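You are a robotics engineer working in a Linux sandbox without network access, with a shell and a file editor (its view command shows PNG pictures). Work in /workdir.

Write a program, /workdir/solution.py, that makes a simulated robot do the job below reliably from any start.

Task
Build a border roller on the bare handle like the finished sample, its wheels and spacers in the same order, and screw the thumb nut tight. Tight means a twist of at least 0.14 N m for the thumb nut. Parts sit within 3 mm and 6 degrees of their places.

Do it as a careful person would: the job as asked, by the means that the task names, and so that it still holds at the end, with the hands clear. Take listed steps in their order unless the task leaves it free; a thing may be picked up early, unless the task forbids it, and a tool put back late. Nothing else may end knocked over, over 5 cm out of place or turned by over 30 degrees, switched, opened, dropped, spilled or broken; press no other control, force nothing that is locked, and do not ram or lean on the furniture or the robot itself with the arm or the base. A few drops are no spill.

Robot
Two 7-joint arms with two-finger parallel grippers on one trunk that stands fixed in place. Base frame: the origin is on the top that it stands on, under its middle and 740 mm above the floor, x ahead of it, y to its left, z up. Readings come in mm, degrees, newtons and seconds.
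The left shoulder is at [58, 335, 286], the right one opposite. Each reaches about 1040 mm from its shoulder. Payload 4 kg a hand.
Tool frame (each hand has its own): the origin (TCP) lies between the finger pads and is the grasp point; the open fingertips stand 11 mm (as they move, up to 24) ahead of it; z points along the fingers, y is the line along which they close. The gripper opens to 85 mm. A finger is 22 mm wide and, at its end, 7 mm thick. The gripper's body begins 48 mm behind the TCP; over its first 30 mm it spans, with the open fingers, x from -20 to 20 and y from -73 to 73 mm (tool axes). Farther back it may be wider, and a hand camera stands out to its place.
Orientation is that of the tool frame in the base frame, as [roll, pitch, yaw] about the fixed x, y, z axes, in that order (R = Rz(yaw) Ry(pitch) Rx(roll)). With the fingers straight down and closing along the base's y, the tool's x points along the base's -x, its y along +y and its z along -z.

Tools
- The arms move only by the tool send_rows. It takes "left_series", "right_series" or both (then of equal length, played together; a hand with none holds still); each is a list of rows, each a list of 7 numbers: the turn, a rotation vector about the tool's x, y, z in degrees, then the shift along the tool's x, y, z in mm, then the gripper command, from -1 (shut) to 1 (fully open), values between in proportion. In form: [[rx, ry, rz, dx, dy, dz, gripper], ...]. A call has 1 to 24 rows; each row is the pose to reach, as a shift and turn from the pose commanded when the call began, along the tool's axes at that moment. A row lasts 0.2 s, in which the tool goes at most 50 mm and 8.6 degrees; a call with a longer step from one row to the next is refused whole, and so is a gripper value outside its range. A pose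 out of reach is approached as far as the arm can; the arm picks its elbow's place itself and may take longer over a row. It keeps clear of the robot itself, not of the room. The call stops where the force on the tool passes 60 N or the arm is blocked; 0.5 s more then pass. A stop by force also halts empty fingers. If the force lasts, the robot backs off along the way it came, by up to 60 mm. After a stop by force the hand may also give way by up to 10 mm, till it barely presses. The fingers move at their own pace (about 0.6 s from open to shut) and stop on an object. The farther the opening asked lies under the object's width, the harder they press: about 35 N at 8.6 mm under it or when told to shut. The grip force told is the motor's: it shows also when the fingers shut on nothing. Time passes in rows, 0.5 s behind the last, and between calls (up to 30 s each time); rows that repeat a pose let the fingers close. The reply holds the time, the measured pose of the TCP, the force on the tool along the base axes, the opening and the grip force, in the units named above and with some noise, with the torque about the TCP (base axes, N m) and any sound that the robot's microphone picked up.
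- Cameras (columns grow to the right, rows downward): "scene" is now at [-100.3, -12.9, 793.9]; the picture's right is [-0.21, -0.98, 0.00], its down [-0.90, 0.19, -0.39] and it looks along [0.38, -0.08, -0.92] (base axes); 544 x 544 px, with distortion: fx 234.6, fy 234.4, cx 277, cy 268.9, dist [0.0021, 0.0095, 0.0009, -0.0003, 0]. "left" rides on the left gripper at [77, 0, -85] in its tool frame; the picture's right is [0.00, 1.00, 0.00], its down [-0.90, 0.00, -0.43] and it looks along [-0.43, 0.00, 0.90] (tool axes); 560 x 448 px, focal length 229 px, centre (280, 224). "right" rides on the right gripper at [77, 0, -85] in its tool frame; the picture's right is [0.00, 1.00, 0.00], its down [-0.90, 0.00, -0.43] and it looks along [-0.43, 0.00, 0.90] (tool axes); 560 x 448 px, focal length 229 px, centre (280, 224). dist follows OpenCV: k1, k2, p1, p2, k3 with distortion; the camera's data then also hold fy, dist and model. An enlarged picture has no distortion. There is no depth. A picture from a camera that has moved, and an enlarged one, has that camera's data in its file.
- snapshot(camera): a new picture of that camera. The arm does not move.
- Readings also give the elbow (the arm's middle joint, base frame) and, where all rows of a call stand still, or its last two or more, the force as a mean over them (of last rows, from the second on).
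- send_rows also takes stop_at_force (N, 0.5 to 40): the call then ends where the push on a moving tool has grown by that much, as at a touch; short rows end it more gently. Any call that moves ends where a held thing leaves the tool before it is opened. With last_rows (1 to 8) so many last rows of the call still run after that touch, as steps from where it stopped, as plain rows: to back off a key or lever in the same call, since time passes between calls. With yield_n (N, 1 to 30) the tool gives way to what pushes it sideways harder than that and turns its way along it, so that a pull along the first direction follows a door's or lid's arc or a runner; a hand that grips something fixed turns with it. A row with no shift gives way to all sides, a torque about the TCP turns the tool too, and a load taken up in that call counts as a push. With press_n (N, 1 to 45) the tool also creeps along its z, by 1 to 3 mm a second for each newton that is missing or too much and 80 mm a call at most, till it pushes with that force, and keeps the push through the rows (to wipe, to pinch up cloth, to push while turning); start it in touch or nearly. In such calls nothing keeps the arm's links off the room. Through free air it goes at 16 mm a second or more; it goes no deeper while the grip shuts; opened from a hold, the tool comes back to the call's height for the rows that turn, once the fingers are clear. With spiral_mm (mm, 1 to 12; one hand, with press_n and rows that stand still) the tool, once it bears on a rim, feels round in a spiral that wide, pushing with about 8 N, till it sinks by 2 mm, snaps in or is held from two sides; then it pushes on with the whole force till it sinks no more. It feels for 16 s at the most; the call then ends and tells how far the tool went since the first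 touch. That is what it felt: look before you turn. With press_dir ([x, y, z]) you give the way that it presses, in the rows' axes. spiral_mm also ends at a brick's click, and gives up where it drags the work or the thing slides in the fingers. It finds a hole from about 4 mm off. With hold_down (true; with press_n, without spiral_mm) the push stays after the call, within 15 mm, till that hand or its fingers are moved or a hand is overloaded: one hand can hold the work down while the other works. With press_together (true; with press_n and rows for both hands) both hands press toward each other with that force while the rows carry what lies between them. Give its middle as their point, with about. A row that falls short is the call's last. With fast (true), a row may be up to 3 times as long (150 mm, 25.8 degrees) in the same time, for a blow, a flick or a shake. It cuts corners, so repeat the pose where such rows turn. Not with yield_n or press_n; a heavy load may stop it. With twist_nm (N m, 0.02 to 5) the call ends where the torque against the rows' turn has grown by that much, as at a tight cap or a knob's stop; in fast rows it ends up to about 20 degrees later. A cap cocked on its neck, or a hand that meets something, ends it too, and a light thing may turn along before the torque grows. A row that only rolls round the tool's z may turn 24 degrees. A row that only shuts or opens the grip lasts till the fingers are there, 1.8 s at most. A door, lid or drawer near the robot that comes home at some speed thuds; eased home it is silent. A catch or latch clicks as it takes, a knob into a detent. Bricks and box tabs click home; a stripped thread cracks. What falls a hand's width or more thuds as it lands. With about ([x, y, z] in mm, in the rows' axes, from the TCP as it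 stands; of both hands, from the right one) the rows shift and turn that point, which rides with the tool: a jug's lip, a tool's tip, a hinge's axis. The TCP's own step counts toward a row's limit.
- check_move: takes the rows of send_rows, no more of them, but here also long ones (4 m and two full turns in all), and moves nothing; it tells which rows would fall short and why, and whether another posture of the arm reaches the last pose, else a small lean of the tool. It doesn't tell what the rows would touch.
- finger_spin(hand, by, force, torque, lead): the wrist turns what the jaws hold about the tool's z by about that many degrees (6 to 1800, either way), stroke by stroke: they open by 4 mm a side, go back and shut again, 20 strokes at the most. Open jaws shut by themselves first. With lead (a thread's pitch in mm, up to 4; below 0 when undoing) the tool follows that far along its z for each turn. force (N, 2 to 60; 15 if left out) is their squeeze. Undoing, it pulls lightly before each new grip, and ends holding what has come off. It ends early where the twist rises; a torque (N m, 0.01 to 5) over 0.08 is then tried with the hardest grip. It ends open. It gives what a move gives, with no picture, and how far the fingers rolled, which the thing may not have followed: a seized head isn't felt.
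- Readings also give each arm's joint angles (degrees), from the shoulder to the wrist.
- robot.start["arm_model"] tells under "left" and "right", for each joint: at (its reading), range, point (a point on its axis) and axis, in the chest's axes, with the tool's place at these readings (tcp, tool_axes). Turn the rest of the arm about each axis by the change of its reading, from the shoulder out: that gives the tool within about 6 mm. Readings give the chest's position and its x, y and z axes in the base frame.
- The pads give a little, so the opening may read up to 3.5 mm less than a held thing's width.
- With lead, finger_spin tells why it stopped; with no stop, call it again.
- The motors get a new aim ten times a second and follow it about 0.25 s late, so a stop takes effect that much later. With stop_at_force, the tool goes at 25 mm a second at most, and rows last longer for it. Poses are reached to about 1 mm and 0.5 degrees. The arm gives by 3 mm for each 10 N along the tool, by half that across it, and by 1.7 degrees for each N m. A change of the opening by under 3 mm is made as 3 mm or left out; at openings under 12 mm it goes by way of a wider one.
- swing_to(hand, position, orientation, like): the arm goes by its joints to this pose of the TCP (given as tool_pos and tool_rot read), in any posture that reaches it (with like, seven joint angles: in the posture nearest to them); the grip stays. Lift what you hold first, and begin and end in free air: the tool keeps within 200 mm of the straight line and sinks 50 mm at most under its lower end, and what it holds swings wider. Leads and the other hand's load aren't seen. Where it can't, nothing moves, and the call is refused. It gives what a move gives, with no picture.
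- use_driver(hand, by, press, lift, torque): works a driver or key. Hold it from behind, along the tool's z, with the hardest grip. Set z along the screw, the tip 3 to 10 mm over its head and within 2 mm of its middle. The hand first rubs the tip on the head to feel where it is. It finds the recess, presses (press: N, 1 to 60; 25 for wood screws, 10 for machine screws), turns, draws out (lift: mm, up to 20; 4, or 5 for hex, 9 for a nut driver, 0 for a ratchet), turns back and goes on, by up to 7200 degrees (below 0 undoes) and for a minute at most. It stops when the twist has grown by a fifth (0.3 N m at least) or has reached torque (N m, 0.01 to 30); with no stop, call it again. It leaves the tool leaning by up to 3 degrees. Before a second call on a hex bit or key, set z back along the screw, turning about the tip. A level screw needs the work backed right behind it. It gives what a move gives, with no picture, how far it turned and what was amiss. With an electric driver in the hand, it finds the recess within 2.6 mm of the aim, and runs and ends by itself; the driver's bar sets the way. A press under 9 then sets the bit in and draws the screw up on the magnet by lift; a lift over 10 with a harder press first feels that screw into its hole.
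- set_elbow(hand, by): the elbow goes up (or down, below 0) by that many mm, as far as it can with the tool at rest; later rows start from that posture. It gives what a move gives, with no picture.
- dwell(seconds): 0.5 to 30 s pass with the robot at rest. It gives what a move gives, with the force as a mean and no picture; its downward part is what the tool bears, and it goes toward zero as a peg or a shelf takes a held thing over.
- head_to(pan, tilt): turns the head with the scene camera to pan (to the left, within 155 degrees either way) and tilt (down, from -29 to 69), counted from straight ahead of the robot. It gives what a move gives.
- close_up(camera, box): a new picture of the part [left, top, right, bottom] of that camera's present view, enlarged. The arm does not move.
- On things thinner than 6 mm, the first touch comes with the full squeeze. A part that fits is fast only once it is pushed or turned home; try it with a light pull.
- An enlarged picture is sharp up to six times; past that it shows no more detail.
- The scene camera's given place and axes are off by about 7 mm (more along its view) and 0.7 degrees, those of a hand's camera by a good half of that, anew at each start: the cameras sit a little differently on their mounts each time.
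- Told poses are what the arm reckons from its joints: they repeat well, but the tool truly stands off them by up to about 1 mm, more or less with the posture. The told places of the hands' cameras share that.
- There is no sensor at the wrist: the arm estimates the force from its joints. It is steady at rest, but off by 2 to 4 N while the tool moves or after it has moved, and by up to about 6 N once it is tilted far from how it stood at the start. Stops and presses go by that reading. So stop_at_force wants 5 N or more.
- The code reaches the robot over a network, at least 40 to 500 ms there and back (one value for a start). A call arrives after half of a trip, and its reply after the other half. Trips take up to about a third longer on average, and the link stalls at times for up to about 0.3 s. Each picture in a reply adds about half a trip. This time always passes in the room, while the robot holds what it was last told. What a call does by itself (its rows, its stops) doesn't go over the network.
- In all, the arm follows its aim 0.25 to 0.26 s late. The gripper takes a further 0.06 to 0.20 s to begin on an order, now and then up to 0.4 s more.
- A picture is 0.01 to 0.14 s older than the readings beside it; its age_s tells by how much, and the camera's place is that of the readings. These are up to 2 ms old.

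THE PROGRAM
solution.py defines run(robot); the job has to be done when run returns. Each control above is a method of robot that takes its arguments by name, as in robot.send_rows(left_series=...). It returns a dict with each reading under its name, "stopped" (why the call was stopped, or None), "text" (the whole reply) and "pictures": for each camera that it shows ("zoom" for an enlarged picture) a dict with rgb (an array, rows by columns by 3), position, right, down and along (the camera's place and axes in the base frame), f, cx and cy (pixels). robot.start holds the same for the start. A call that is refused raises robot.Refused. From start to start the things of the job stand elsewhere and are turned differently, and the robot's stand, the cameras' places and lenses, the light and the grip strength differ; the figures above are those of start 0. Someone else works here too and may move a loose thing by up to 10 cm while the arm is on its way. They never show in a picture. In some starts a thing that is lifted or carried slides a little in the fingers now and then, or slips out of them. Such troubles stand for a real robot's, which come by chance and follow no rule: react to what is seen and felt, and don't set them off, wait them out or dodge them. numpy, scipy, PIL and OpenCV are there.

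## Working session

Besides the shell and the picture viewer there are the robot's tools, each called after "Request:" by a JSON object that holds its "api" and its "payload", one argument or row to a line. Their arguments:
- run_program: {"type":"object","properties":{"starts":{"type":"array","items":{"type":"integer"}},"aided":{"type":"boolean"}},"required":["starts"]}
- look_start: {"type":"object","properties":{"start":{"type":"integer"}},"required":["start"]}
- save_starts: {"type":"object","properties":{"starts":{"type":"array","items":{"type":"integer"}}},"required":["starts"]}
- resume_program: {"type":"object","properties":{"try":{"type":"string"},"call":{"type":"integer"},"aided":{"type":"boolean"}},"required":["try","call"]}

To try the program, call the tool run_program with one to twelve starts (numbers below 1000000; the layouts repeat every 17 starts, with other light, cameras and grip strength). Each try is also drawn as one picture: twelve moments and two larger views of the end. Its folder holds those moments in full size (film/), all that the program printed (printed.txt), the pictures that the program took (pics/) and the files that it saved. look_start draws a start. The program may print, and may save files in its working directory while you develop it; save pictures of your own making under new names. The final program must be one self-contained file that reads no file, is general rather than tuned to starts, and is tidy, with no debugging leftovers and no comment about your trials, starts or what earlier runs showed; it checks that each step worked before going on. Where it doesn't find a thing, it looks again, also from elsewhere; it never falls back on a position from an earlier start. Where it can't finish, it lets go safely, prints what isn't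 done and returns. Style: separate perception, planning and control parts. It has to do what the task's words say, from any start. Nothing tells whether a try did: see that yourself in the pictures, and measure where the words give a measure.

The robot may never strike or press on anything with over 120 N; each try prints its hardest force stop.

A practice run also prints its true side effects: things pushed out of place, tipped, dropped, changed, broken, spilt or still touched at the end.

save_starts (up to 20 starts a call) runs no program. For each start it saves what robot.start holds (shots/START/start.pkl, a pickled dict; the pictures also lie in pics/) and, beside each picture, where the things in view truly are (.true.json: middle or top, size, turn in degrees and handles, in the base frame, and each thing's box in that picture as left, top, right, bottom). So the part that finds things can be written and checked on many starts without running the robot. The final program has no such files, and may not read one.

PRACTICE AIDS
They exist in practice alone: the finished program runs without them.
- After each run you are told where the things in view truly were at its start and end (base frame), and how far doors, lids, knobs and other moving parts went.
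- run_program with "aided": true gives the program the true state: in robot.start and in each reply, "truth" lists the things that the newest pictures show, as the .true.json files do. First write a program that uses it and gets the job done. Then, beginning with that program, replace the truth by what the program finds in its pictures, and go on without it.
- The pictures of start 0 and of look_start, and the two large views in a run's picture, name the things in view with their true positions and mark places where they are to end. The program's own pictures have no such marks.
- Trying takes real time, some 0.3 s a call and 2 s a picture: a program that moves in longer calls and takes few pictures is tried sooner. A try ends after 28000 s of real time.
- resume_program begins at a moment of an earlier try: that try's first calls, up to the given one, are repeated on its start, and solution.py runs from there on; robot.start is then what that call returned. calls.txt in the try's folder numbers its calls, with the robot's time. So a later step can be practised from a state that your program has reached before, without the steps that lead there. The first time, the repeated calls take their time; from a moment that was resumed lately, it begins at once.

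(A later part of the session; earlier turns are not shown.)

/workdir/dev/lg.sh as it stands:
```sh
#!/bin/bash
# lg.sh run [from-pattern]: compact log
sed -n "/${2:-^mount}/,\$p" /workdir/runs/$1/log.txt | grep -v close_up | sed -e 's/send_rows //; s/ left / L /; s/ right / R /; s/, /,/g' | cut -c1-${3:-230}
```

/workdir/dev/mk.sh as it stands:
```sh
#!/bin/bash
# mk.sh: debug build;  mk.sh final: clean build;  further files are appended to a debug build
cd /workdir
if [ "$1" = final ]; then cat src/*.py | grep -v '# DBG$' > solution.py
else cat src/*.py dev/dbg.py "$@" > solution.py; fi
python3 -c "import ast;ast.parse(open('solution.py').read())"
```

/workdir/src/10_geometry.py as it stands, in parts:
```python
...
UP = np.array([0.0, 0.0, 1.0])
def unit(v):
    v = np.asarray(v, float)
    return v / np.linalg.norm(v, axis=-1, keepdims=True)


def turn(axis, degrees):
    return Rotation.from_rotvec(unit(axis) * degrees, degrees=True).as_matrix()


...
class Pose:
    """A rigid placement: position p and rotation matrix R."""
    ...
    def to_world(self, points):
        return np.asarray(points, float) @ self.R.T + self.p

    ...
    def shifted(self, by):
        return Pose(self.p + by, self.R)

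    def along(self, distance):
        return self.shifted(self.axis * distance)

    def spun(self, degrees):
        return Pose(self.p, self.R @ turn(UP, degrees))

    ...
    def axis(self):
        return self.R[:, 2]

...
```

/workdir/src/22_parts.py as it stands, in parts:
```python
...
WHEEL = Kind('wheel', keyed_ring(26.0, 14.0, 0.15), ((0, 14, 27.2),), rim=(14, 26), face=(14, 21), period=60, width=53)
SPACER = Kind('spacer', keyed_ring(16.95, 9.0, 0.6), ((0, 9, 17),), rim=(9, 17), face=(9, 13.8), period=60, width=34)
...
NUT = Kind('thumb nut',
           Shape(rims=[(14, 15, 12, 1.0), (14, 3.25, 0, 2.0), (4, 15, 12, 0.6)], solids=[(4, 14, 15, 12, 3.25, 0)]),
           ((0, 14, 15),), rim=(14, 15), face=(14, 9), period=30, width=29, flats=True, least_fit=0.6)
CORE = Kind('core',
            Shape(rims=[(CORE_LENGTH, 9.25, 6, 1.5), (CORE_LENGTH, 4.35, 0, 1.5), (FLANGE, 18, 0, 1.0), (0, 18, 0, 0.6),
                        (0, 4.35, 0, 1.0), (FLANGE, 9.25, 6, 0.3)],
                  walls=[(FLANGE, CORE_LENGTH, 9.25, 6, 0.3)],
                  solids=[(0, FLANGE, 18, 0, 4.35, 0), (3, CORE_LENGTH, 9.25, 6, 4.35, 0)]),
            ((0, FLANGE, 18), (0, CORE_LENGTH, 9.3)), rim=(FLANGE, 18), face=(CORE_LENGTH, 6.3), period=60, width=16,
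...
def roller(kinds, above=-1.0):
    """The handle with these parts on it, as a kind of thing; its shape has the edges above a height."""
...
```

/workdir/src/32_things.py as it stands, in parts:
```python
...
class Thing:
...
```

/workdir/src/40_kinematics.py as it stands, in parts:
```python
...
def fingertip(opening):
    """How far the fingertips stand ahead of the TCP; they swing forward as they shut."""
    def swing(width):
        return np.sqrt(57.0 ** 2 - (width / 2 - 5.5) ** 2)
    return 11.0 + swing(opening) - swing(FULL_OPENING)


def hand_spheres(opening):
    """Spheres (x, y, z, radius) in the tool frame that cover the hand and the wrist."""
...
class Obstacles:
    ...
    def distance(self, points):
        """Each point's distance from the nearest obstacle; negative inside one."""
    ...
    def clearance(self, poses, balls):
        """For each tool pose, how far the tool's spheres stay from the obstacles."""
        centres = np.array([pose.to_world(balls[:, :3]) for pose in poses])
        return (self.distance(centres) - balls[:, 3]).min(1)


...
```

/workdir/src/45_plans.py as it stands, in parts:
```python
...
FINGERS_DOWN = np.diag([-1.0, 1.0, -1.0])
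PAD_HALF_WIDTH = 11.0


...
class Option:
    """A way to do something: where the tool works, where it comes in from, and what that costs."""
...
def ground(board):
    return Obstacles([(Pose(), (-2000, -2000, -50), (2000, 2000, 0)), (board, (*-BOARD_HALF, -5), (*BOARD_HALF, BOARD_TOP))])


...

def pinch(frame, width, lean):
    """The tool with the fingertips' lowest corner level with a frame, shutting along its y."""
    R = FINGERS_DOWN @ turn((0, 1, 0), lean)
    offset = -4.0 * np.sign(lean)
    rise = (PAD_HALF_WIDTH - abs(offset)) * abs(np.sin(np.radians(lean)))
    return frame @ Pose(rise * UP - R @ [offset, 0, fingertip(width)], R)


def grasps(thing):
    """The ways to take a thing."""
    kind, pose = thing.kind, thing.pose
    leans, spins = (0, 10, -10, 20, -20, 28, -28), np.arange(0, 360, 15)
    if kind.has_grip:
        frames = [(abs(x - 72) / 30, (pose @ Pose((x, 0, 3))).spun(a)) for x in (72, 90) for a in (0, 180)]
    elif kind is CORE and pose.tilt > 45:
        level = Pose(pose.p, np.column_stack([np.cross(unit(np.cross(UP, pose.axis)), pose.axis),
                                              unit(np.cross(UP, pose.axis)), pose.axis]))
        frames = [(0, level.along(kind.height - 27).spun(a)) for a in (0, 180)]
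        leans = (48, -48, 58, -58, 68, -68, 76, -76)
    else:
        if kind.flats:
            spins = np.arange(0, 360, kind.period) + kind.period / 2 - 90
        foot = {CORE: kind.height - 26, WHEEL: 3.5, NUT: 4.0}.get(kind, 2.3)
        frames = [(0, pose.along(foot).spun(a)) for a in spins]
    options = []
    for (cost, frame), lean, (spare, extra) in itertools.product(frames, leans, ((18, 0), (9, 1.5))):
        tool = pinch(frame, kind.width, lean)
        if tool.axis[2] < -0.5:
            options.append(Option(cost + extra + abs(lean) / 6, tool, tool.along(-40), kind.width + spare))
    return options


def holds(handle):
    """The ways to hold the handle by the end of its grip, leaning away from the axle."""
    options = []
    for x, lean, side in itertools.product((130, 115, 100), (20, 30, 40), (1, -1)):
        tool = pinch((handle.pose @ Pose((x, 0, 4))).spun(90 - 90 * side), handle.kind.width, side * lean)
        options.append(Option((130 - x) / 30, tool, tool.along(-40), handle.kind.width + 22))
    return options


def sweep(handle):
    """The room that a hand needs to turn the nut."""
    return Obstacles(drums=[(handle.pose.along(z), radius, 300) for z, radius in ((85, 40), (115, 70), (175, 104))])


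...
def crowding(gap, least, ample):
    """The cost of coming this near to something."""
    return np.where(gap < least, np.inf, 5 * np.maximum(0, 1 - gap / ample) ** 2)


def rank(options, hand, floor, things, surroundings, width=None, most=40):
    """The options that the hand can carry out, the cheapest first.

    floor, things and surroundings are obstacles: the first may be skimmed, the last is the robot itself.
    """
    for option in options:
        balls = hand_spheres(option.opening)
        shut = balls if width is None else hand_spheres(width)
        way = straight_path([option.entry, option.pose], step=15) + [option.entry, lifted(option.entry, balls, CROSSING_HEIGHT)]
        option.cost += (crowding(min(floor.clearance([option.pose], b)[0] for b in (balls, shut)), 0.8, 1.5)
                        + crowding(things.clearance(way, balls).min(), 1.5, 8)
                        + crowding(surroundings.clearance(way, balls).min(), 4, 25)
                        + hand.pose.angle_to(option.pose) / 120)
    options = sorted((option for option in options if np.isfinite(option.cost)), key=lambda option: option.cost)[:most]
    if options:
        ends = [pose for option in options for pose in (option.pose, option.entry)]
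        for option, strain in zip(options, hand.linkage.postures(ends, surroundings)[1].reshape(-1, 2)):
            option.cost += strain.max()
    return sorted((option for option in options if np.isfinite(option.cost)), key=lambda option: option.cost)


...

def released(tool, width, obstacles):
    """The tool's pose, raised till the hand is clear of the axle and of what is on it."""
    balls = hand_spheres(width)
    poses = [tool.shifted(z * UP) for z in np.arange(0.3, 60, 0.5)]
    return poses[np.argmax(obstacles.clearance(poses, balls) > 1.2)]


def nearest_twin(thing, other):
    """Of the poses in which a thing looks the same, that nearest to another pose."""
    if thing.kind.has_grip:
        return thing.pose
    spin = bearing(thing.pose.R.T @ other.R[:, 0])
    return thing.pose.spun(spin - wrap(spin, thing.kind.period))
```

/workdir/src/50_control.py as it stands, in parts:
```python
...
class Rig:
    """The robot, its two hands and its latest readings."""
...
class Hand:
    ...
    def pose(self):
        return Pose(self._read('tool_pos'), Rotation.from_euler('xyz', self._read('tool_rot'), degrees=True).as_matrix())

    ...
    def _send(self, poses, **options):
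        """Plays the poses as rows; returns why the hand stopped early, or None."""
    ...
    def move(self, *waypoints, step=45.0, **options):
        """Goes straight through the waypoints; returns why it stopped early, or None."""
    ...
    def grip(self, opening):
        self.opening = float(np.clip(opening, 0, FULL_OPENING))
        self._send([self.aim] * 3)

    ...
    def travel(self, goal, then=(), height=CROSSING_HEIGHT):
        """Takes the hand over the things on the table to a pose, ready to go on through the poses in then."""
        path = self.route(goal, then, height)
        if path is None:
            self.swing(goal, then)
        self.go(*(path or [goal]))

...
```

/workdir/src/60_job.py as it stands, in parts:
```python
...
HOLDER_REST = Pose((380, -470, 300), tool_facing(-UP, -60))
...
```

View /workdir/dev/m.png

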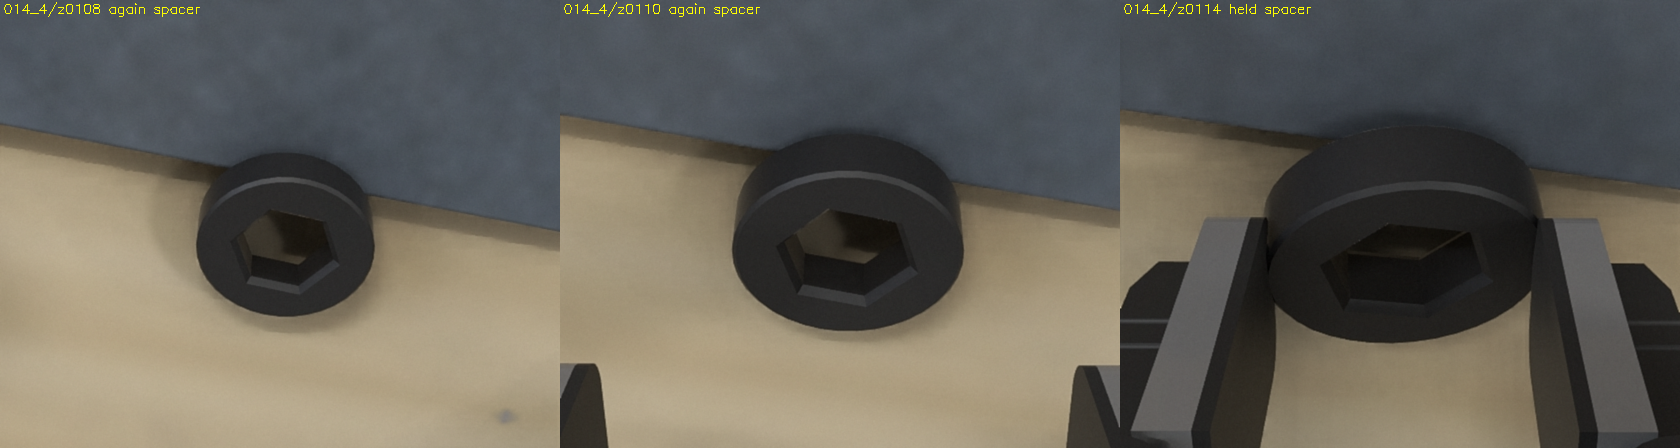

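```bash
cd /workdir && cat > dev/x_tip.py <<'E'
def run(robot):
    rig=Rig(robot); h=rig.left; rig.right.travel(HOLDER_REST)
    for xy,yaw,lean in (((290,-50),80,0),((290,-50),135,20)):
      for w in (85,53,34,16) if not lean else (34,):
        h.opening=w
        g=pinch(Pose([*xy,8]).spun(yaw),w,lean)
        h.travel(g.shifted(6*UP),height=20) if w!=85 else h.travel(g.shifted(6*UP))
        h.grip(w); out=[]
        for d in (2,0,-1,-2,-3,-4):
            h._send([g.shifted(d*UP)]*4); h.aim=g.shifted(d*UP)
            out.append((round(h.pose.p[2]-g.p[2],1),round(rig.readings['left_mean force'][2],1)))
        print(w,lean,round(h.width,1),round(fingertip(w),1),out)
        h.move(g.shifted(20*UP))
E
dev/mk.sh dev/x_tip.py
```

```text
(no output)
```

Request:
{"api": "run_program", "payload": {
  "starts": [4],
  "aided": true
}}

```text
start 4: the program ran to its end; ended at 82 s after 46 calls; force stops 0; side effects: none; picture: runs/015_start4/film.png
truly, at the start (base frame, mm): roller handle middle [361.0, 64.0, 54.0], turned -145.0 degrees; roller core middle [198.0, 34.0, 40.0], turned 110.0 degrees; pink pattern wheel middle [535.0, 88.0, 15.0], turned -173.0 degrees; black spacer middle [147.0, 7.0, 9.0], turned 132.0 degrees; green pattern wheel middle [211.0, -148.0, 15.0], turned 24.0 degrees; black spacer middle [597.0, 151.0, 13.0], turned 148.0 degrees; yellow pattern wheel middle [392.0, -56.0, 15.0], turned -57.0 degrees; end collar middle [100.0, -124.0, 13.0], turned 138.0 degrees; thumb nut middle [442.0, 53.0, 15.0], turned -135.0 degrees; sample roller middle [486.0, 267.0, 56.0], turned 45.0 degrees; roller parts board middle [371.0, 67.0, 4.0], turned 45.0 degrees; green t-shirt middle [416.0, 422.0, 23.0], its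 own corners (two of the hem, then the upper outer ends) [[493.0, 373.0, 2.0], [485.0, 464.0, 15.0], [439.0, 523.0, 11.0], [369.0, 325.0, 1.0]], the middle of its top edge [364.0, 521.0, 14.0], 24% lying open; lantern post middle [613.0, 542.0, 65.0], turned 45.0 degrees; lantern post middle [574.0, 581.0, 65.0], turned 45.0 degrees; lantern post middle [653.0, 582.0, 65.0], turned 45.0 degrees
truly, at the end (base frame, mm): roller handle middle [361.0, 64.0, 54.0], turned -145.0 degrees; roller core middle [198.0, 34.0, 40.0], turned 110.0 degrees; pink pattern wheel middle [535.0, 88.0, 15.0], turned -173.0 degrees; black spacer middle [147.0, 7.0, 9.0], turned 132.0 degrees; green pattern wheel middle [211.0, -148.0, 15.0], turned 24.0 degrees; black spacer middle [597.0, 151.0, 13.0], turned 148.0 degrees; yellow pattern wheel middle [392.0, -56.0, 15.0], turned -57.0 degrees; end collar middle [100.0, -124.0, 13.0], turned 138.0 degrees; thumb nut middle [442.0, 53.0, 15.0], turned -135.0 degrees; roller parts board middle [371.0, 67.0, 4.0], turned 45.0 degrees; sample roller middle [486.0, 267.0, 56.0], turned 45.0 degrees; crescent type block middle [-55.0, -127.0, 20.0], turned 49.0 degrees; letter a type block middle [-100.0, -82.0, 20.0], turned 42.0 degrees; letter a type block middle [-102.0, -174.0, 20.0], turned -143.0 degrees; type board middle [-146.0, -83.0, 4.0], turned 45.0 degrees; letter m type block middle [-147.0, -129.0, 20.0], turned 48.0 degrees
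85 0 85.6 11.0 [(1.8, 0.9), (0.0, 1.6), (-0.9, 2.0), (-1.0, 4.2), (-1.0, 6.7), (-1.0, 8.9)]
53 0 53.7 20.6 [(1.5, 1.4), (-0.3, 1.3), (-0.9, 2.6), (-1.0, 4.3), (-1.0, 6.6), (-1.1, 8.6)]
34 0 34.3 23.5 [(1.7, 3.5), (-0.5, 2.0), (-1.0, 2.2), (-1.0, 3.8), (-1.3, 6.1), (-1.3, 8.3)]
16 0 16.5 24.6 [(1.5, 1.7), (-0.3, 3.8), (-1.2, 3.6), (-1.2, 5.6), (-1.2, 7.9), (-1.2, 10.1)]
34 20 34.3 23.5 [(1.9, 2.3), (-0.0, 2.6), (-1.1, 4.3), (-1.2, 6.4), (-1.2, 8.7), (-1.2, 10.9)]
```

```bash
cd /workdir && python3 - <<'E'
p='src/45_plans.py'; s=open(p).read()
a=s.index('def pinch(');b=s.index('def sweep(')
s=s[:a]+'''def backed_off(tool, way, balls, obstacles, gap, most):
    """How far the tool has to move along a direction to leave a gap to the obstacles; infinite if over most."""
    steps = np.arange(0, most, 0.5)
    centres = tool.to_world(balls[:, :3]) + steps[:, None, None] * way
    clear = (obstacles.distance(centres) - balls[:, 3]).min(1) > gap
    return steps[clear.argmax()] if clear.any() else np.inf


def pinches(frames, leans, width, span, floor):
    """Options to shut along the y of each (cost, frame), with the fingertips as far down its z as the floor allows.

    The thing's sides reach from the frame's origin up to span.
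    """
    options = []
    for spare, extra in ((18, 0), (9, 1.5)):
        tips = np.vstack([hand_spheres(width), hand_spheres(width + spare)])
        tips = tips[tips[:, 2] > 0]
        for (cost, frame), lean in itertools.product(frames, leans):
            R = FINGERS_DOWN @ turn((0, 1, 0), lean)
            tool = frame @ Pose(R @ [6 * np.sign(lean), 0, -fingertip(width)], R)
            rise = backed_off(tool, frame.axis, tips, floor, 0.5, span - 4.5)
            if tool.axis[2] < -0.5 and np.isfinite(rise):
                tool = tool.shifted(rise * frame.axis)
                options.append(Option(cost + extra + abs(lean) / 6 + max(0, 8 - span + rise), tool, tool.along(-40), width + spare))
    return options


def grasps(thing, floor):
    """The ways to take a thing."""
    kind, pose = thing.kind, thing.pose
    leans = (0, 10, -10, 20, -20, 28, -28)
    if kind.has_grip:
        frames = [(abs(x - 72) / 30, (pose @ Pose((x, 0, 2))).spun(a)) for x in (72, 90) for a in (0, 180)]
        return pinches(frames, leans, kind.width, 16, floor)
    if kind is CORE and pose.tilt > 45:
        across = unit(np.cross(UP, pose.axis))
        level = Pose(pose.p, np.column_stack([np.cross(across, pose.axis), across, pose.axis]))
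        frames = [(0, level.along(kind.height - 27).spun(a)) for a in (0, 180)]
        return pinches(frames, (48, -48, 58, -58, 68, -68, 76, -76), kind.width, 12, floor)
    spins = np.arange(0, 360, kind.period) + kind.period / 2 - 90 if kind.flats else np.arange(0, 360, 15)
    foot = {CORE: kind.height - 26, WHEEL: 3.0, NUT: 3.0}.get(kind, -1.0)
    return pinches([(0, pose.along(foot).spun(a)) for a in spins], leans, kind.width, kind.height - foot, floor)


def holds(handle, floor):
    """The ways to hold the handle by the end of its grip, leaning away from the axle."""
    return [option for side in (1, -1) for option in pinches(
        [((125 - x) / 30, (handle.pose @ Pose((x, 0, 4))).spun(90 - 90 * side)) for x in (125, 110, 95)],
        side * np.array([20, 30, 40]), handle.kind.width, 14, floor)]


'''+s[b:]
a=s.index('def released(');b=s.index('def nearest_twin(')
s=s[:a]+'''def released(tool, width, obstacles):
    """The tool's pose, raised till the hand is clear of the axle and of what is on it."""
    return tool.shifted(min(60, 0.3 + backed_off(tool, UP, hand_spheres(width), obstacles, 0.8, 60)) * UP)


'''+s[b:]
s=s.replace("PAD_HALF_WIDTH = 11.0\n","")
s=s.replace("crowding(min(floor.clearance([option.pose], b)[0] for b in (balls, shut)), 0.8, 1.5)","crowding(min(floor.clearance([option.pose], b)[0] for b in (balls, shut)), 0.0, 0.5)")
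open(p,'w').write(s)
p='src/60_job.py'; s=open(p).read()
s=s.replace("grasps(thing)","grasps(thing, ground(self.board))").replace("holds(handle)","holds(handle, ground(self.board))")
open(p,'w').write(s)
E
dev/mk.sh
python3 - <<'E'
exec(open('/workdir/dev/lib.py').read())
B=Pose([371,67,0]).spun(45)
t0=time.time()
for k,p in ((SPACER,Pose([371,67,8])),(NUT,Pose([371,67,8])),(WHEEL,Pose([371,67,8]))):
    os_=grasps(Thing(k,p),ground(B)); print(len(os_),time.time()-t0)
    for o in os_[:7]: print(round(o.cost,1),o.pose.p-p.p,round(180-o.pose.tilt), (o.pose.to_world([[11,0,fingertip(k.width)],[-11,0,fingertip(k.width)]])-p.p)[:,[0,2]].ravel())
for o in holds(Thing(roller([]),Pose((0,0,0))),ground(B))[:3]: print(o.cost,o.pose.p,o.pose.R[:,0],o.pose.axis)
E
```

```text
336 0.04361152648925781
0.0 [ 0.    0.   24.47] 0 [-11.   1.  11.   1.]
1.7 [-1.83  0.   25.15] 10 [-16.74   3.95   4.92   0.13]
1.7 [ 1.83  0.   25.15] 10 [-4.92  0.13 16.74  3.95]
3.8 [ 2.39  0.   25.61] 20 [-15.97   7.31   4.7   -0.21]
3.8 [-2.39  0.   25.61] 20 [-4.7  -0.21 15.97  7.31]
5.7 [ 5.72  0.   25.54] 28 [-15.01   9.98   4.41  -0.35]
5.7 [-5.72  0.   25.54] 28 [-4.41 -0.35 15.01  9.98]
168 0.0683128833770752
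0.0 [ 0.    0.   26.93] 0 [-2.85  3.    2.85  3.  ]
1.7 [-0.45  1.69 27.6 ] 10 [-4.33  5.95  1.27  2.13]
1.7 [ 0.45 -1.69 27.6 ] 10 [-1.27  2.13  4.33  5.95]
3.3 [ 0.66 -2.46 27.54] 20 [-4.13  8.81  1.22  1.29]
3.3 [-0.66  2.46 27.54] 20 [-1.22  1.29  4.13  8.81]
4.7 [ 1.54 -5.73 26.94] 28 [-3.88 10.98  1.14  0.65]
4.7 [-1.54  5.73 26.94] 28 [-1.14  0.65  3.88 10.98]
336 0.11538124084472656
0.0 [ 0.    0.   23.63] 0 [-11.   3.  11.   3.]
1.7 [-2.33  0.   24.36] 10 [-16.74   5.95   4.92   2.13]
1.7 [ 2.33  0.   24.36] 10 [-4.92  2.13 16.74  5.95]
3.3 [ 1.42  0.   24.44] 20 [-15.97   8.81   4.7    1.29]
3.3 [-1.42  0.   24.44] 20 [-4.7   1.29 15.97  8.81]
4.7 [ 4.39  0.   24.03] 28 [-15.01  10.98   4.41   0.65]
4.7 [-4.39  0.   24.03] 28 [-4.41  0.65 15.01 10.98]
3.3333333333333335 [127.62   0.    32.24] [-0.94  0.    0.34] [-0.34  0.   -0.94]
5.0 [131.88   0.    32.41] [-0.87  0.    0.5 ] [-0.5   0.   -0.87]
6.666666666666667 [135.92   0.    31.85] [-0.77  0.    0.64] [-0.64  0.   -0.77]
```

Request:
{"api": "run_program", "payload": {
  "starts": [4],
  "aided": true
}}

```text
start 4: the program ran to its end; ended at 331 s after 182 calls; force stops 0; side effects: roller handle is still touched; roller nut is still touched; picture: runs/016_start4/film.png
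truly, at the start (base frame, mm): roller handle middle [361.0, 64.0, 54.0], turned -145.0 degrees; roller core middle [198.0, 34.0, 40.0], turned 110.0 degrees; pink pattern wheel middle [535.0, 88.0, 15.0], turned -173.0 degrees; black spacer middle [147.0, 7.0, 9.0], turned 132.0 degrees; green pattern wheel middle [211.0, -148.0, 15.0], turned 24.0 degrees; black spacer middle [597.0, 151.0, 13.0], turned 148.0 degrees; yellow pattern wheel middle [392.0, -56.0, 15.0], turned -57.0 degrees; end collar middle [100.0, -124.0, 13.0], turned 138.0 degrees; thumb nut middle [442.0, 53.0, 15.0], turned -135.0 degrees; sample roller middle [486.0, 267.0, 56.0], turned 45.0 degrees; roller parts board middle [371.0, 67.0, 4.0], turned 45.0 degrees; green t-shirt middle [416.0, 422.0, 23.0], its own corners (two of the hem, then the upper outer ends) [[493.0, 373.0, 2.0], [485.0, 464.0, 15.0], [439.0, 523.0, 11.0], [369.0, 325.0, 1.0]], the middle of its top edge [364.0, 521.0, 14.0], 24% lying open; lantern post middle [613.0, 542.0, 65.0], turned 45.0 degrees; lantern post middle [574.0, 581.0, 65.0], turned 45.0 degrees; lantern post middle [653.0, 582.0, 65.0], turned 45.0 degrees
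truly, at the end (base frame, mm): roller handle middle [363.0, 66.0, 54.0], turned -145.0 degrees; pink pattern wheel middle [416.0, 102.0, 27.0], turned 171.0 degrees; black spacer middle [416.0, 103.0, 61.0], turned 111.0 degrees; green pattern wheel middle [416.0, 103.0, 50.0], turned 51.0 degrees; black spacer middle [416.0, 103.0, 38.0], turned 170.0 degrees; yellow pattern wheel middle [416.0, 103.0, 73.0], turned -70.0 degrees; end collar middle [416.0, 102.0, 85.0], turned 145.0 degrees; thumb nut middle [415.0, 102.0, 104.0], turned -126.0 degrees; roller parts board middle [371.0, 67.0, 4.0], turned 45.0 degrees; sample roller middle [486.0, 267.0, 56.0], turned 45.0 degrees; green t-shirt middle [416.0, 422.0, 23.0], its own corners (two of the hem, then the upper outer ends) [[493.0, 373.0, 2.0], [485.0, 464.0, 15.0], [439.0, 523.0, 11.0], [369.0, 325.0, 1.0]], the middle of its top edge [364.0, 521.0, 14.0], 24% lying open; crescent type block middle [-55.0, -127.0, 20.0], turned 49.0 degrees; letter a type block middle [-100.0, -82.0, 20.0], turned 42.0 degrees
```

```bash
cd /workdir && dev/lg.sh 016_start4 '^seat end' 185 | tail -32; grep -E '^(held|short|seat)' runs/016_start4/log.txt | awk '{printf "%s; ", $0}' | cut -c1-1500
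```

```text
seat end collar 0.79 [ 0.04 -0.02  0.29]
option 0.1 [444.04  52.77  34.93] lean 0 yaw 120 open 47
# 164 298.3 L  [444.0,52.6,126.8] [-179.9,-0.1,-59.9] F [0.5,-0.8,1.1] T [0.11,0.14,0.05] w 84.7 0.0 q [13,39,-36,95,27,54,1] 
again thumb nut (0.91,array([442.79, 52.64,  8.01]),0.0,15.0)
option 0.0 [442.79  52.64  34.93] lean 0 yaw 120 open 47
# 166 301.1 L  [443.2,52.5,74.4] [-179.9,0.0,-60.0] F [-0.6,-2.9,2.8] T [0.46,-0.02,0.04] w 46.9 0.0 q [15,43,-32,98,30,47,-2] 
again thumb nut (0.92,array([443.11, 52.49,  8.64]),0.2,15.2)
# 168 303.0 L  [442.9,52.9,57.7] [-179.9,-0.1,-60.0] F [0.7,-0.1,1.9] T [-0.01,0.14,0.2] w 46.9 0.1 q [16,45,-31,99,31,45,-3] 
# 169 305.0 L {'stop_at_force': 7.0} [442.5,52.6,35.8] [-180.0,-0.1,-59.5] F [1.5,-1.2,2.1] T [0.22,0.26,0.1] w 46.9 0.0 q [17,47,-30,100,32,42,-4] 
# 170 306.9 L  [442.8,52.4,36.2] [-180.0,-0.1,-59.5] F [1.4,-1.2,2.3] T [0.17,0.29,0.11] w 28.8 26.2 q [17,47,-30,100,32,42,-4] 
expected in hand [ 0.03 -0.31 27.56]
held 0.84 [-0.12 -1.09 27.47] [ -0.17   0.12 -57.3 ]
# 172 309.0 L  [443.0,52.4,75.8] [-179.9,-0.2,-59.5] F [-0.9,-0.4,1.0] T [0.2,-0.15,0.02] w 28.8 26.0 q [15,43,-34,98,31,48,-3] 
# 173 311.8 L  [417.1,213.0,146.9] [-180.0,-0.1,-59.5] F [0.2,-1.3,1.5] T [0.16,0.02,0.08] w 28.8 26.0 q [-11,27,-40,113,23,48,19] 
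option 7.1 [307.93  27.67  35.53] lean 30 yaw 35 open 44
# 174 316.9 R  [288.9,16.3,69.7] [179.9,30.1,-145.2] F [0.2,-0.4,-1.4] T [0.19,0.03,-0.09] w 44.4 0.0 q [40,38,-38,137,113,41,39] 
# 175 318.1 R  [292.8,16.1,70.8] [-180.0,30.1,-145.2] F [-1.4,-1.7,-3.6] T [0.51,-0.2,-0.05] w 44.4 0.2 q [40,38,-38,137,113,41,40] 
# 176 320.9 R {'stop_at_force': 7.0} [308.3,27.9,36.0] [180.0,30.1,-145.1] F [0.2,1.2,-0.6] T [0.1,0.08,-0.12] w 44.4 0.0 q [39,45,-36,134,120,44,36] 
# 177 322.8 R  [308.3,27.7,35.7] [180.0,30.0,-145.5] F [-2.6,0.7,-2.3] T [0.37,-0.37,-0.33] w 29.9 25.7 q [39,45,-36,134,120,44,36] 
option 0.1 [415.79 101.78 117.69] lean 0 yaw 130 open 45
# 178 325.2 L  [385.6,138.9,137.7] [179.9,0.1,-50.6] F [-0.4,-0.3,-0.7] T [0.14,0.15,0.05] w 28.8 25.7 q [3,28,-38,113,23,47,-2] 
spindle 0.65 [416.59 102.1   92.57] 0.61 -8.7
held 0.9 [-0.13 -1.04 27.39] [  0.04   0.24 -57.3 ]
# 181 328.4 L  [415.7,100.8,130.9] [179.7,0.0,-50.7] F [0.0,-1.6,3.5] T [0.2,0.1,0.03] w 28.8 25.7 q [8,33,-36,105,24,50,-5] 
# 182 330.9 L {'stop_at_force': 5} [416.2,101.5,124.9] [179.7,0.0,-50.6] F [-1.2,-0.9,3.6] T [0.18,-0.08,0.03] w 28.8 25.4 q [8,34,-35,105,25,49,-5] stopped in row 8 (left hand): the fo
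nut above home [0.26 0.07 7.64]
held 0.76 [-0.02 -1.33 63.44] [  0.01   0.28 -57.3 ]; held 0.69 [ 0.28 -1.12 63.59] [ -0.12   0.17 -57.3 ]; short 0.14 drop 0.3; seat core 0.81 [ 0.05 -0.02  0.09]; held 0.79 [-0.16 -1.17 23.82] [  0.5   -0.06 -57.3 ]; held 0.75 [-0.59 -1.13 24.  ] [  0.67  -0.12 -57.3 ]; short -0.28 drop 8.8; seat wheel 0.76 [ 0.05 -0.07 -0.36]; held 0.74 [ 0.54 -0.62 24.43] [ -0.09  -0.02 -57.3 ]; held 0.68 [ 0.85 -1.79 24.97] [ -0.07   0.02 -57.3 ]; short -0.47 drop 0.3; seat spacer 0.75 [-0.02  0.02  0.58]; held 0.78 [ 0.41 -1.21 24.06] [  0.02  -0.01 -57.3 ]; held 0.82 [ 0.77 -0.64 24.43] [  0.13   0.07 -57.3 ]; short -0.33 drop 0.3; seat wheel 0.71 [0.16 0.07 0.03]; held 0.7 [ 5.81 -0.69 23.2 ] [-19.81  -1.61 -53.74]; held 0.73 [ 5.51 -0.51 23.16] [-19.76  -1.63 -53.76]; short 0.08 drop 3.3; seat spacer 0.67 [ 0.1   0.06 -0.41]; held 0.83 [-0.64 -1.01 23.85] [  0.64   0.14 -57.3 ]; held 0.81 [-1.08 -1.29 23.99] [  0.63  -0.01 -57.3 ]; short 0.1 drop 0.3; seat wheel 0.84 [ 0.03  0.03 -0.41]; held 0.9 [-0.3  -1.01 23.55] [  0.55   1.62 -57.27]; held 0.74 [-0.02 -0.64 23.49] [  0.69   1.75 -57.27]; short -0.62 drop 1.8; seat end collar 0.79 [ 0.04 -0.02  0.29]; held 0.84 [-0.12 -1.09 27.47] [ -0.17   0.12 -57.3 ]; held 0.9 [-0.13 -1.04 27.39] [  0.04   0.24 -57.3 ]; 
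```

View /workdir/runs/016_start4/film.png

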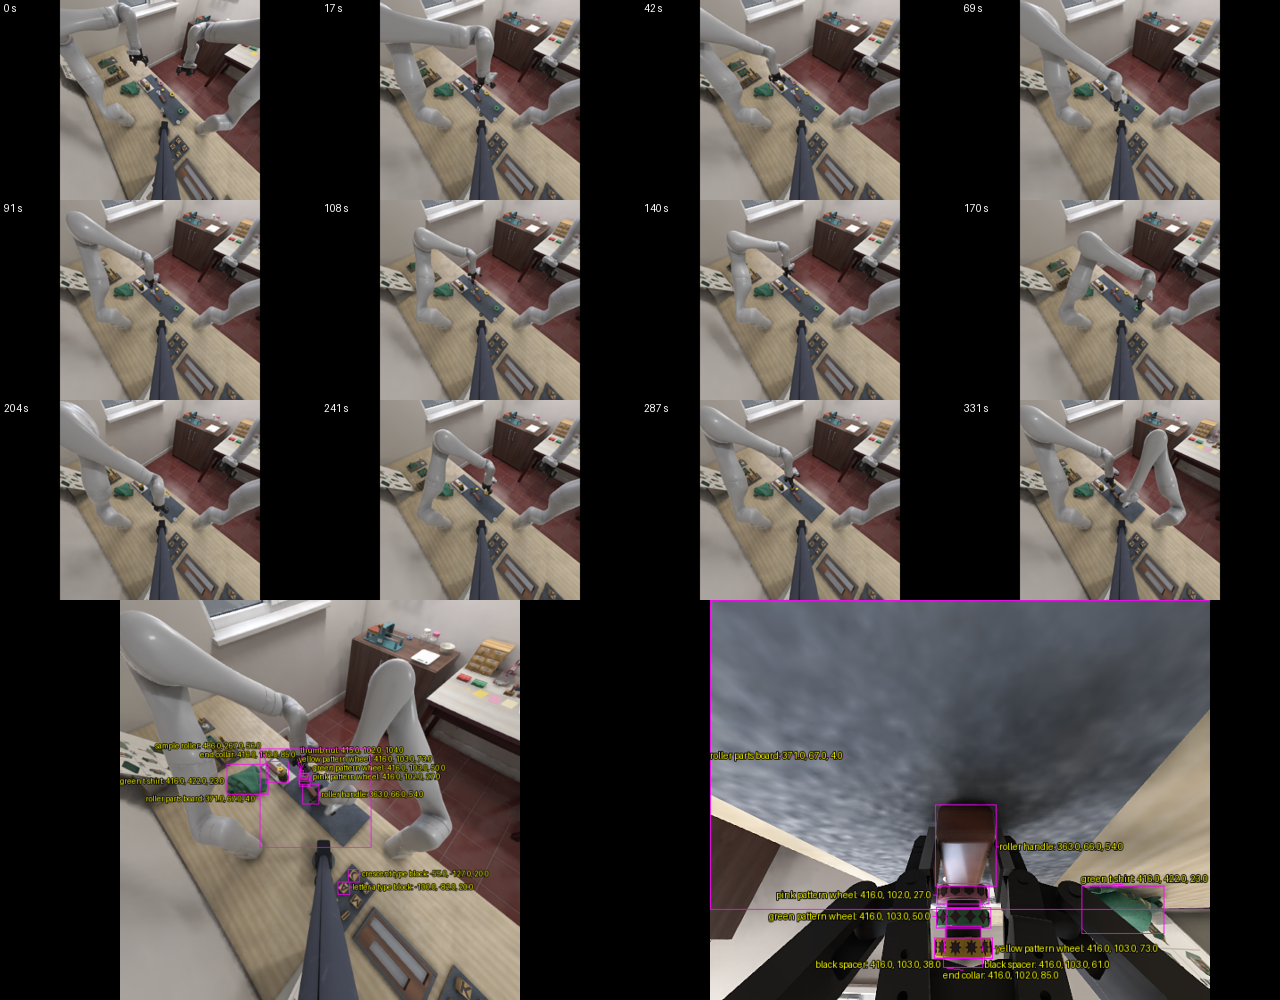

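```bash
cd /workdir && cat > solution.py <<'E'
def run(robot):
    def p(n,r): print(n,r['time_s'],r['left_tool_pos'],r['left_tool_rot'],r['left_contact_force'],r['left_torque'],r['left_grip_width'],r['stopped'],[l for l in r['text'].split('\n') if not l.startswith(('left_','right_','chest','head','time'))])
    r=robot.finger_spin(hand='left',by=720,lead=1,torque=0.2); p('spin',r); print(list(r))
    for k in range(2):
        r=robot.finger_spin(hand='left',by=1800,lead=1,torque=0.2); p('spin',r)
E
```

```text
(no output)
```

Request:
{"api": "resume_program", "payload": {
  "try": "016_start4",
  "call": 182,
  "aided": true
}}

```text
start 4: the program ran to its end; ended at 505 s after 3 calls; force stops 0; side effects: roller handle is still touched; picture: runs/017_start4/film.png
truly, at the start (base frame, mm): roller handle middle [361.0, 64.0, 54.0], turned -145.0 degrees; roller core middle [198.0, 34.0, 40.0], turned 110.0 degrees; pink pattern wheel middle [535.0, 88.0, 15.0], turned -173.0 degrees; black spacer middle [147.0, 7.0, 9.0], turned 132.0 degrees; green pattern wheel middle [211.0, -148.0, 15.0], turned 24.0 degrees; black spacer middle [597.0, 151.0, 13.0], turned 148.0 degrees; yellow pattern wheel middle [392.0, -56.0, 15.0], turned -57.0 degrees; end collar middle [100.0, -124.0, 13.0], turned 138.0 degrees; thumb nut middle [442.0, 53.0, 15.0], turned -135.0 degrees; sample roller middle [486.0, 267.0, 56.0], turned 45.0 degrees; roller parts board middle [371.0, 67.0, 4.0], turned 45.0 degrees; green t-shirt middle [416.0, 422.0, 23.0], its own corners (two of the hem, then the upper outer ends) [[493.0, 373.0, 2.0], [485.0, 464.0, 15.0], [439.0, 523.0, 11.0], [369.0, 325.0, 1.0]], the middle of its top edge [364.0, 521.0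, 14.0], 24% lying open; lantern post middle [613.0, 542.0, 65.0], turned 45.0 degrees; lantern post middle [574.0, 581.0, 65.0], turned 45.0 degrees; lantern post middle [653.0, 582.0, 65.0], turned 45.0 degrees
truly, at the end (base frame, mm): roller handle middle [363.0, 66.0, 54.0], turned -145.0 degrees; pink pattern wheel middle [416.0, 102.0, 27.0], turned 171.0 degrees; black spacer middle [416.0, 103.0, 61.0], turned 111.0 degrees; green pattern wheel middle [416.0, 103.0, 50.0], turned 50.0 degrees; black spacer middle [416.0, 103.0, 38.0], turned 170.0 degrees; yellow pattern wheel middle [416.0, 102.0, 73.0], turned -71.0 degrees; end collar middle [416.0, 102.0, 85.0], turned 145.0 degrees; thumb nut middle [416.0, 102.0, 98.0], turned -123.0 degrees; roller parts board middle [371.0, 67.0, 4.0], turned 45.0 degrees; sample roller middle [486.0, 267.0, 56.0], turned 45.0 degrees; green t-shirt middle [416.0, 422.0, 23.0], its own corners (two of the hem, then the upper outer ends) [[493.0, 373.0, 2.0], [485.0, 464.0, 15.0], [439.0, 523.0, 11.0], [369.0, 325.0, 1.0]], the middle of its top edge [364.0, 521.0, 14.0], 24% lying open; crescent type block middle [-55.0, -127.0, 20.0], turned 49.0 degrees; letter a type block middle [-100.0, -82.0, 20.0], turned 42.0 degrees
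spin 379.9 [415.5, 101.7, 123.5] [-179.7, -0.4, 129.8] [0.0, -0.7, 2.1] [0.05, 0.0, 0.02] 44.4 None ['fingers rolled: 720.0', 'strokes: 5']
['stopped', 'text', 'time_s', 'left_tool_pos', 'left_tool_rot', 'left_contact_force', 'left_mean force', 'left_torque', 'left_grip_width', 'left_grasp_force', 'left_joint angles', 'left_elbow', 'right_tool_pos', 'right_tool_rot', 'right_contact_force', 'right_mean force', 'right_torque', 'right_grip_width', 'right_grasp_force', 'right_joint angles', 'right_elbow', 'chest position', 'chest axes', 'head pan, tilt', 'fingers rolled', 'strokes', 'truth', 'pictures']
spin 452.3 [415.2, 101.6, 121.8] [179.5, -0.1, 109.5] [-2.1, -0.1, 0.1] [0.03, -0.4, 0.03] 44.4 None ['fingers rolled: 920.0', 'strokes: 6']
spin 504.9 [414.9, 101.2, 120.8] [179.7, 0.8, -166.8] [-1.3, -0.5, 0.6] [0.03, -0.13, 0.07] 44.4 the twist at the wrist rose to the torque asked for ['fingers rolled: 502.0', 'strokes: 5', 'stopped: the twist at the wrist rose to the torque asked for']
```

```bash
cd /workdir && tail -4 runs/017_start4/calls.txt; cat > solution.py <<'E'
def run(robot):
    def nut():
        t=robot.snapshot(camera='left')['truth']
        return t
    t=nut(); print([x for x in (t if isinstance(t,list) else t.values()) if 'nut' in str(x)][:1])
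    def ny():
        t=nut(); x=[x for x in (t if isinstance(t,list) else t.values()) if 'nut' in str(x)[:60]]
        return [(y.get('centre'),y.get('yaw')) for y in x if isinstance(y,dict)]
    def p(n,r): print(n,r['time_s'],r['left_tool_rot'][2],r['left_torque'][2],r['right_torque'][2],r['left_grip_width'],r['left_grasp_force'],r['stopped'],[l for l in r['text'].split('\n') if not l.startswith(('left_','right_','chest','head','time','stopped','left joints'))],ny())
    for tq in (0.2,0.2,0.3,0.3,0.45,0.6,0.9,1.5):
        p(tq,robot.finger_spin(hand='left',by=90,lead=1,torque=tq))
E
```

```text
182 330.9 s send_rows
183 379.9 s finger_spin
184 452.3 s finger_spin
185 504.9 s finger_spin
```

Request:
{"api": "resume_program", "payload": {
  "try": "017_start4",
  "call": 185,
  "aided": true
}}

```text
start 4: the program ran to its end; ended at 626 s after 17 calls; force stops 0; side effects: roller handle is still touched; picture: runs/018_start4/film.png
truly, at the start (base frame, mm): roller handle middle [361.0, 64.0, 54.0], turned -145.0 degrees; roller core middle [198.0, 34.0, 40.0], turned 110.0 degrees; pink pattern wheel middle [535.0, 88.0, 15.0], turned -173.0 degrees; black spacer middle [147.0, 7.0, 9.0], turned 132.0 degrees; green pattern wheel middle [211.0, -148.0, 15.0], turned 24.0 degrees; black spacer middle [597.0, 151.0, 13.0], turned 148.0 degrees; yellow pattern wheel middle [392.0, -56.0, 15.0], turned -57.0 degrees; end collar middle [100.0, -124.0, 13.0], turned 138.0 degrees; thumb nut middle [442.0, 53.0, 15.0], turned -135.0 degrees; sample roller middle [486.0, 267.0, 56.0], turned 45.0 degrees; roller parts board middle [371.0, 67.0, 4.0], turned 45.0 degrees; green t-shirt middle [416.0, 422.0, 23.0], its own corners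 (two of the hem, then the upper outer ends) [[493.0, 373.0, 2.0], [485.0, 464.0, 15.0], [439.0, 523.0, 11.0], [369.0, 325.0, 1.0]], the middle of its top edge [364.0, 521.0, 14.0], 24% lying open; lantern post middle [613.0, 542.0, 65.0], turned 45.0 degrees; lantern post middle [574.0, 581.0, 65.0], turned 45.0 degrees; lantern post middle [653.0, 582.0, 65.0], turned 45.0 degrees
truly, at the end (base frame, mm): roller handle middle [363.0, 65.0, 54.0], turned -146.0 degrees; pink pattern wheel middle [416.0, 101.0, 27.0], turned 171.0 degrees; black spacer middle [416.0, 102.0, 61.0], turned 110.0 degrees; green pattern wheel middle [416.0, 102.0, 50.0], turned 49.0 degrees; black spacer middle [416.0, 102.0, 38.0], turned 169.0 degrees; yellow pattern wheel middle [416.0, 102.0, 73.0], turned -71.0 degrees; end collar middle [417.0, 102.0, 85.0], turned 144.0 degrees; thumb nut middle [416.0, 101.0, 98.0], turned -126.0 degrees; roller parts board middle [371.0, 67.0, 4.0], turned 45.0 degrees; sample roller middle [486.0, 267.0, 56.0], turned 45.0 degrees; green t-shirt middle [416.0, 422.0, 23.0], its own corners (two of the hem, then the upper outer ends) [[493.0, 373.0, 2.0], [485.0, 464.0, 15.0], [439.0, 523.0, 11.0], [369.0, 325.0, 1.0]], the middle of its top edge [364.0, 521.0, 14.0], 24% lying open; crescent type block middle [-55.0, -127.0, 20.0], turned 49.0 degrees; letter a type block middle [-100.0, -82.0, 20.0], turned 42.0 degrees
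[{'name': 'thumb nut', 'centre': [416.0, 102.0, 98.0], 'size': [30.0, 30.0, 14.0], 'yaw': -123.0, 'tilt': 0, 'foot_top_z': [91.0, 105.0]}]
0.2 517.4 -170.6 -0.04 -0.34 44.4 0.1 the twist at the wrist rose to the torque asked for ['fingers rolled: 2.0', 'strokes: 2'] [([416.0, 102.0, 98.0], -126.0)]
0.2 529.6 -172.4 0.08 -0.41 44.4 0.0 the twist at the wrist rose to the torque asked for ['fingers rolled: 2.0', 'strokes: 2'] [([416.0, 102.0, 98.0], -126.0)]
0.3 542.2 -174.9 0.05 -0.22 44.9 0.0 the twist at the wrist rose to the torque asked for ['fingers rolled: 1.0', 'strokes: 2'] [([416.0, 102.0, 98.0], -126.0)]
0.3 555.0 -177.1 0.08 -0.06 44.9 0.1 the twist at the wrist rose to the torque asked for ['fingers rolled: 1.0', 'strokes: 2'] [([416.0, 102.0, 98.0], -126.0)]
0.45 572.0 153.8 0.04 -0.29 44.9 0.1 None ['fingers rolled: 90.0', 'strokes: 2'] [([416.0, 101.0, 98.0], -126.0)]
0.6 587.5 123.9 0.12 -0.27 44.9 0.1 None ['fingers rolled: 90.0', 'strokes: 2'] [([416.0, 101.0, 98.0], -126.0)]
0.9 610.0 154.7 0.1 -0.13 44.4 0.1 None ['fingers rolled: 90.0', 'strokes: 2'] [([416.0, 101.0, 98.0], -126.0)]
1.5 624.9 125.0 0.17 -0.15 44.4 0.0 None ['fingers rolled: 90.0', 'strokes: 2'] [([416.0, 101.0, 98.0], -126.0)]
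```

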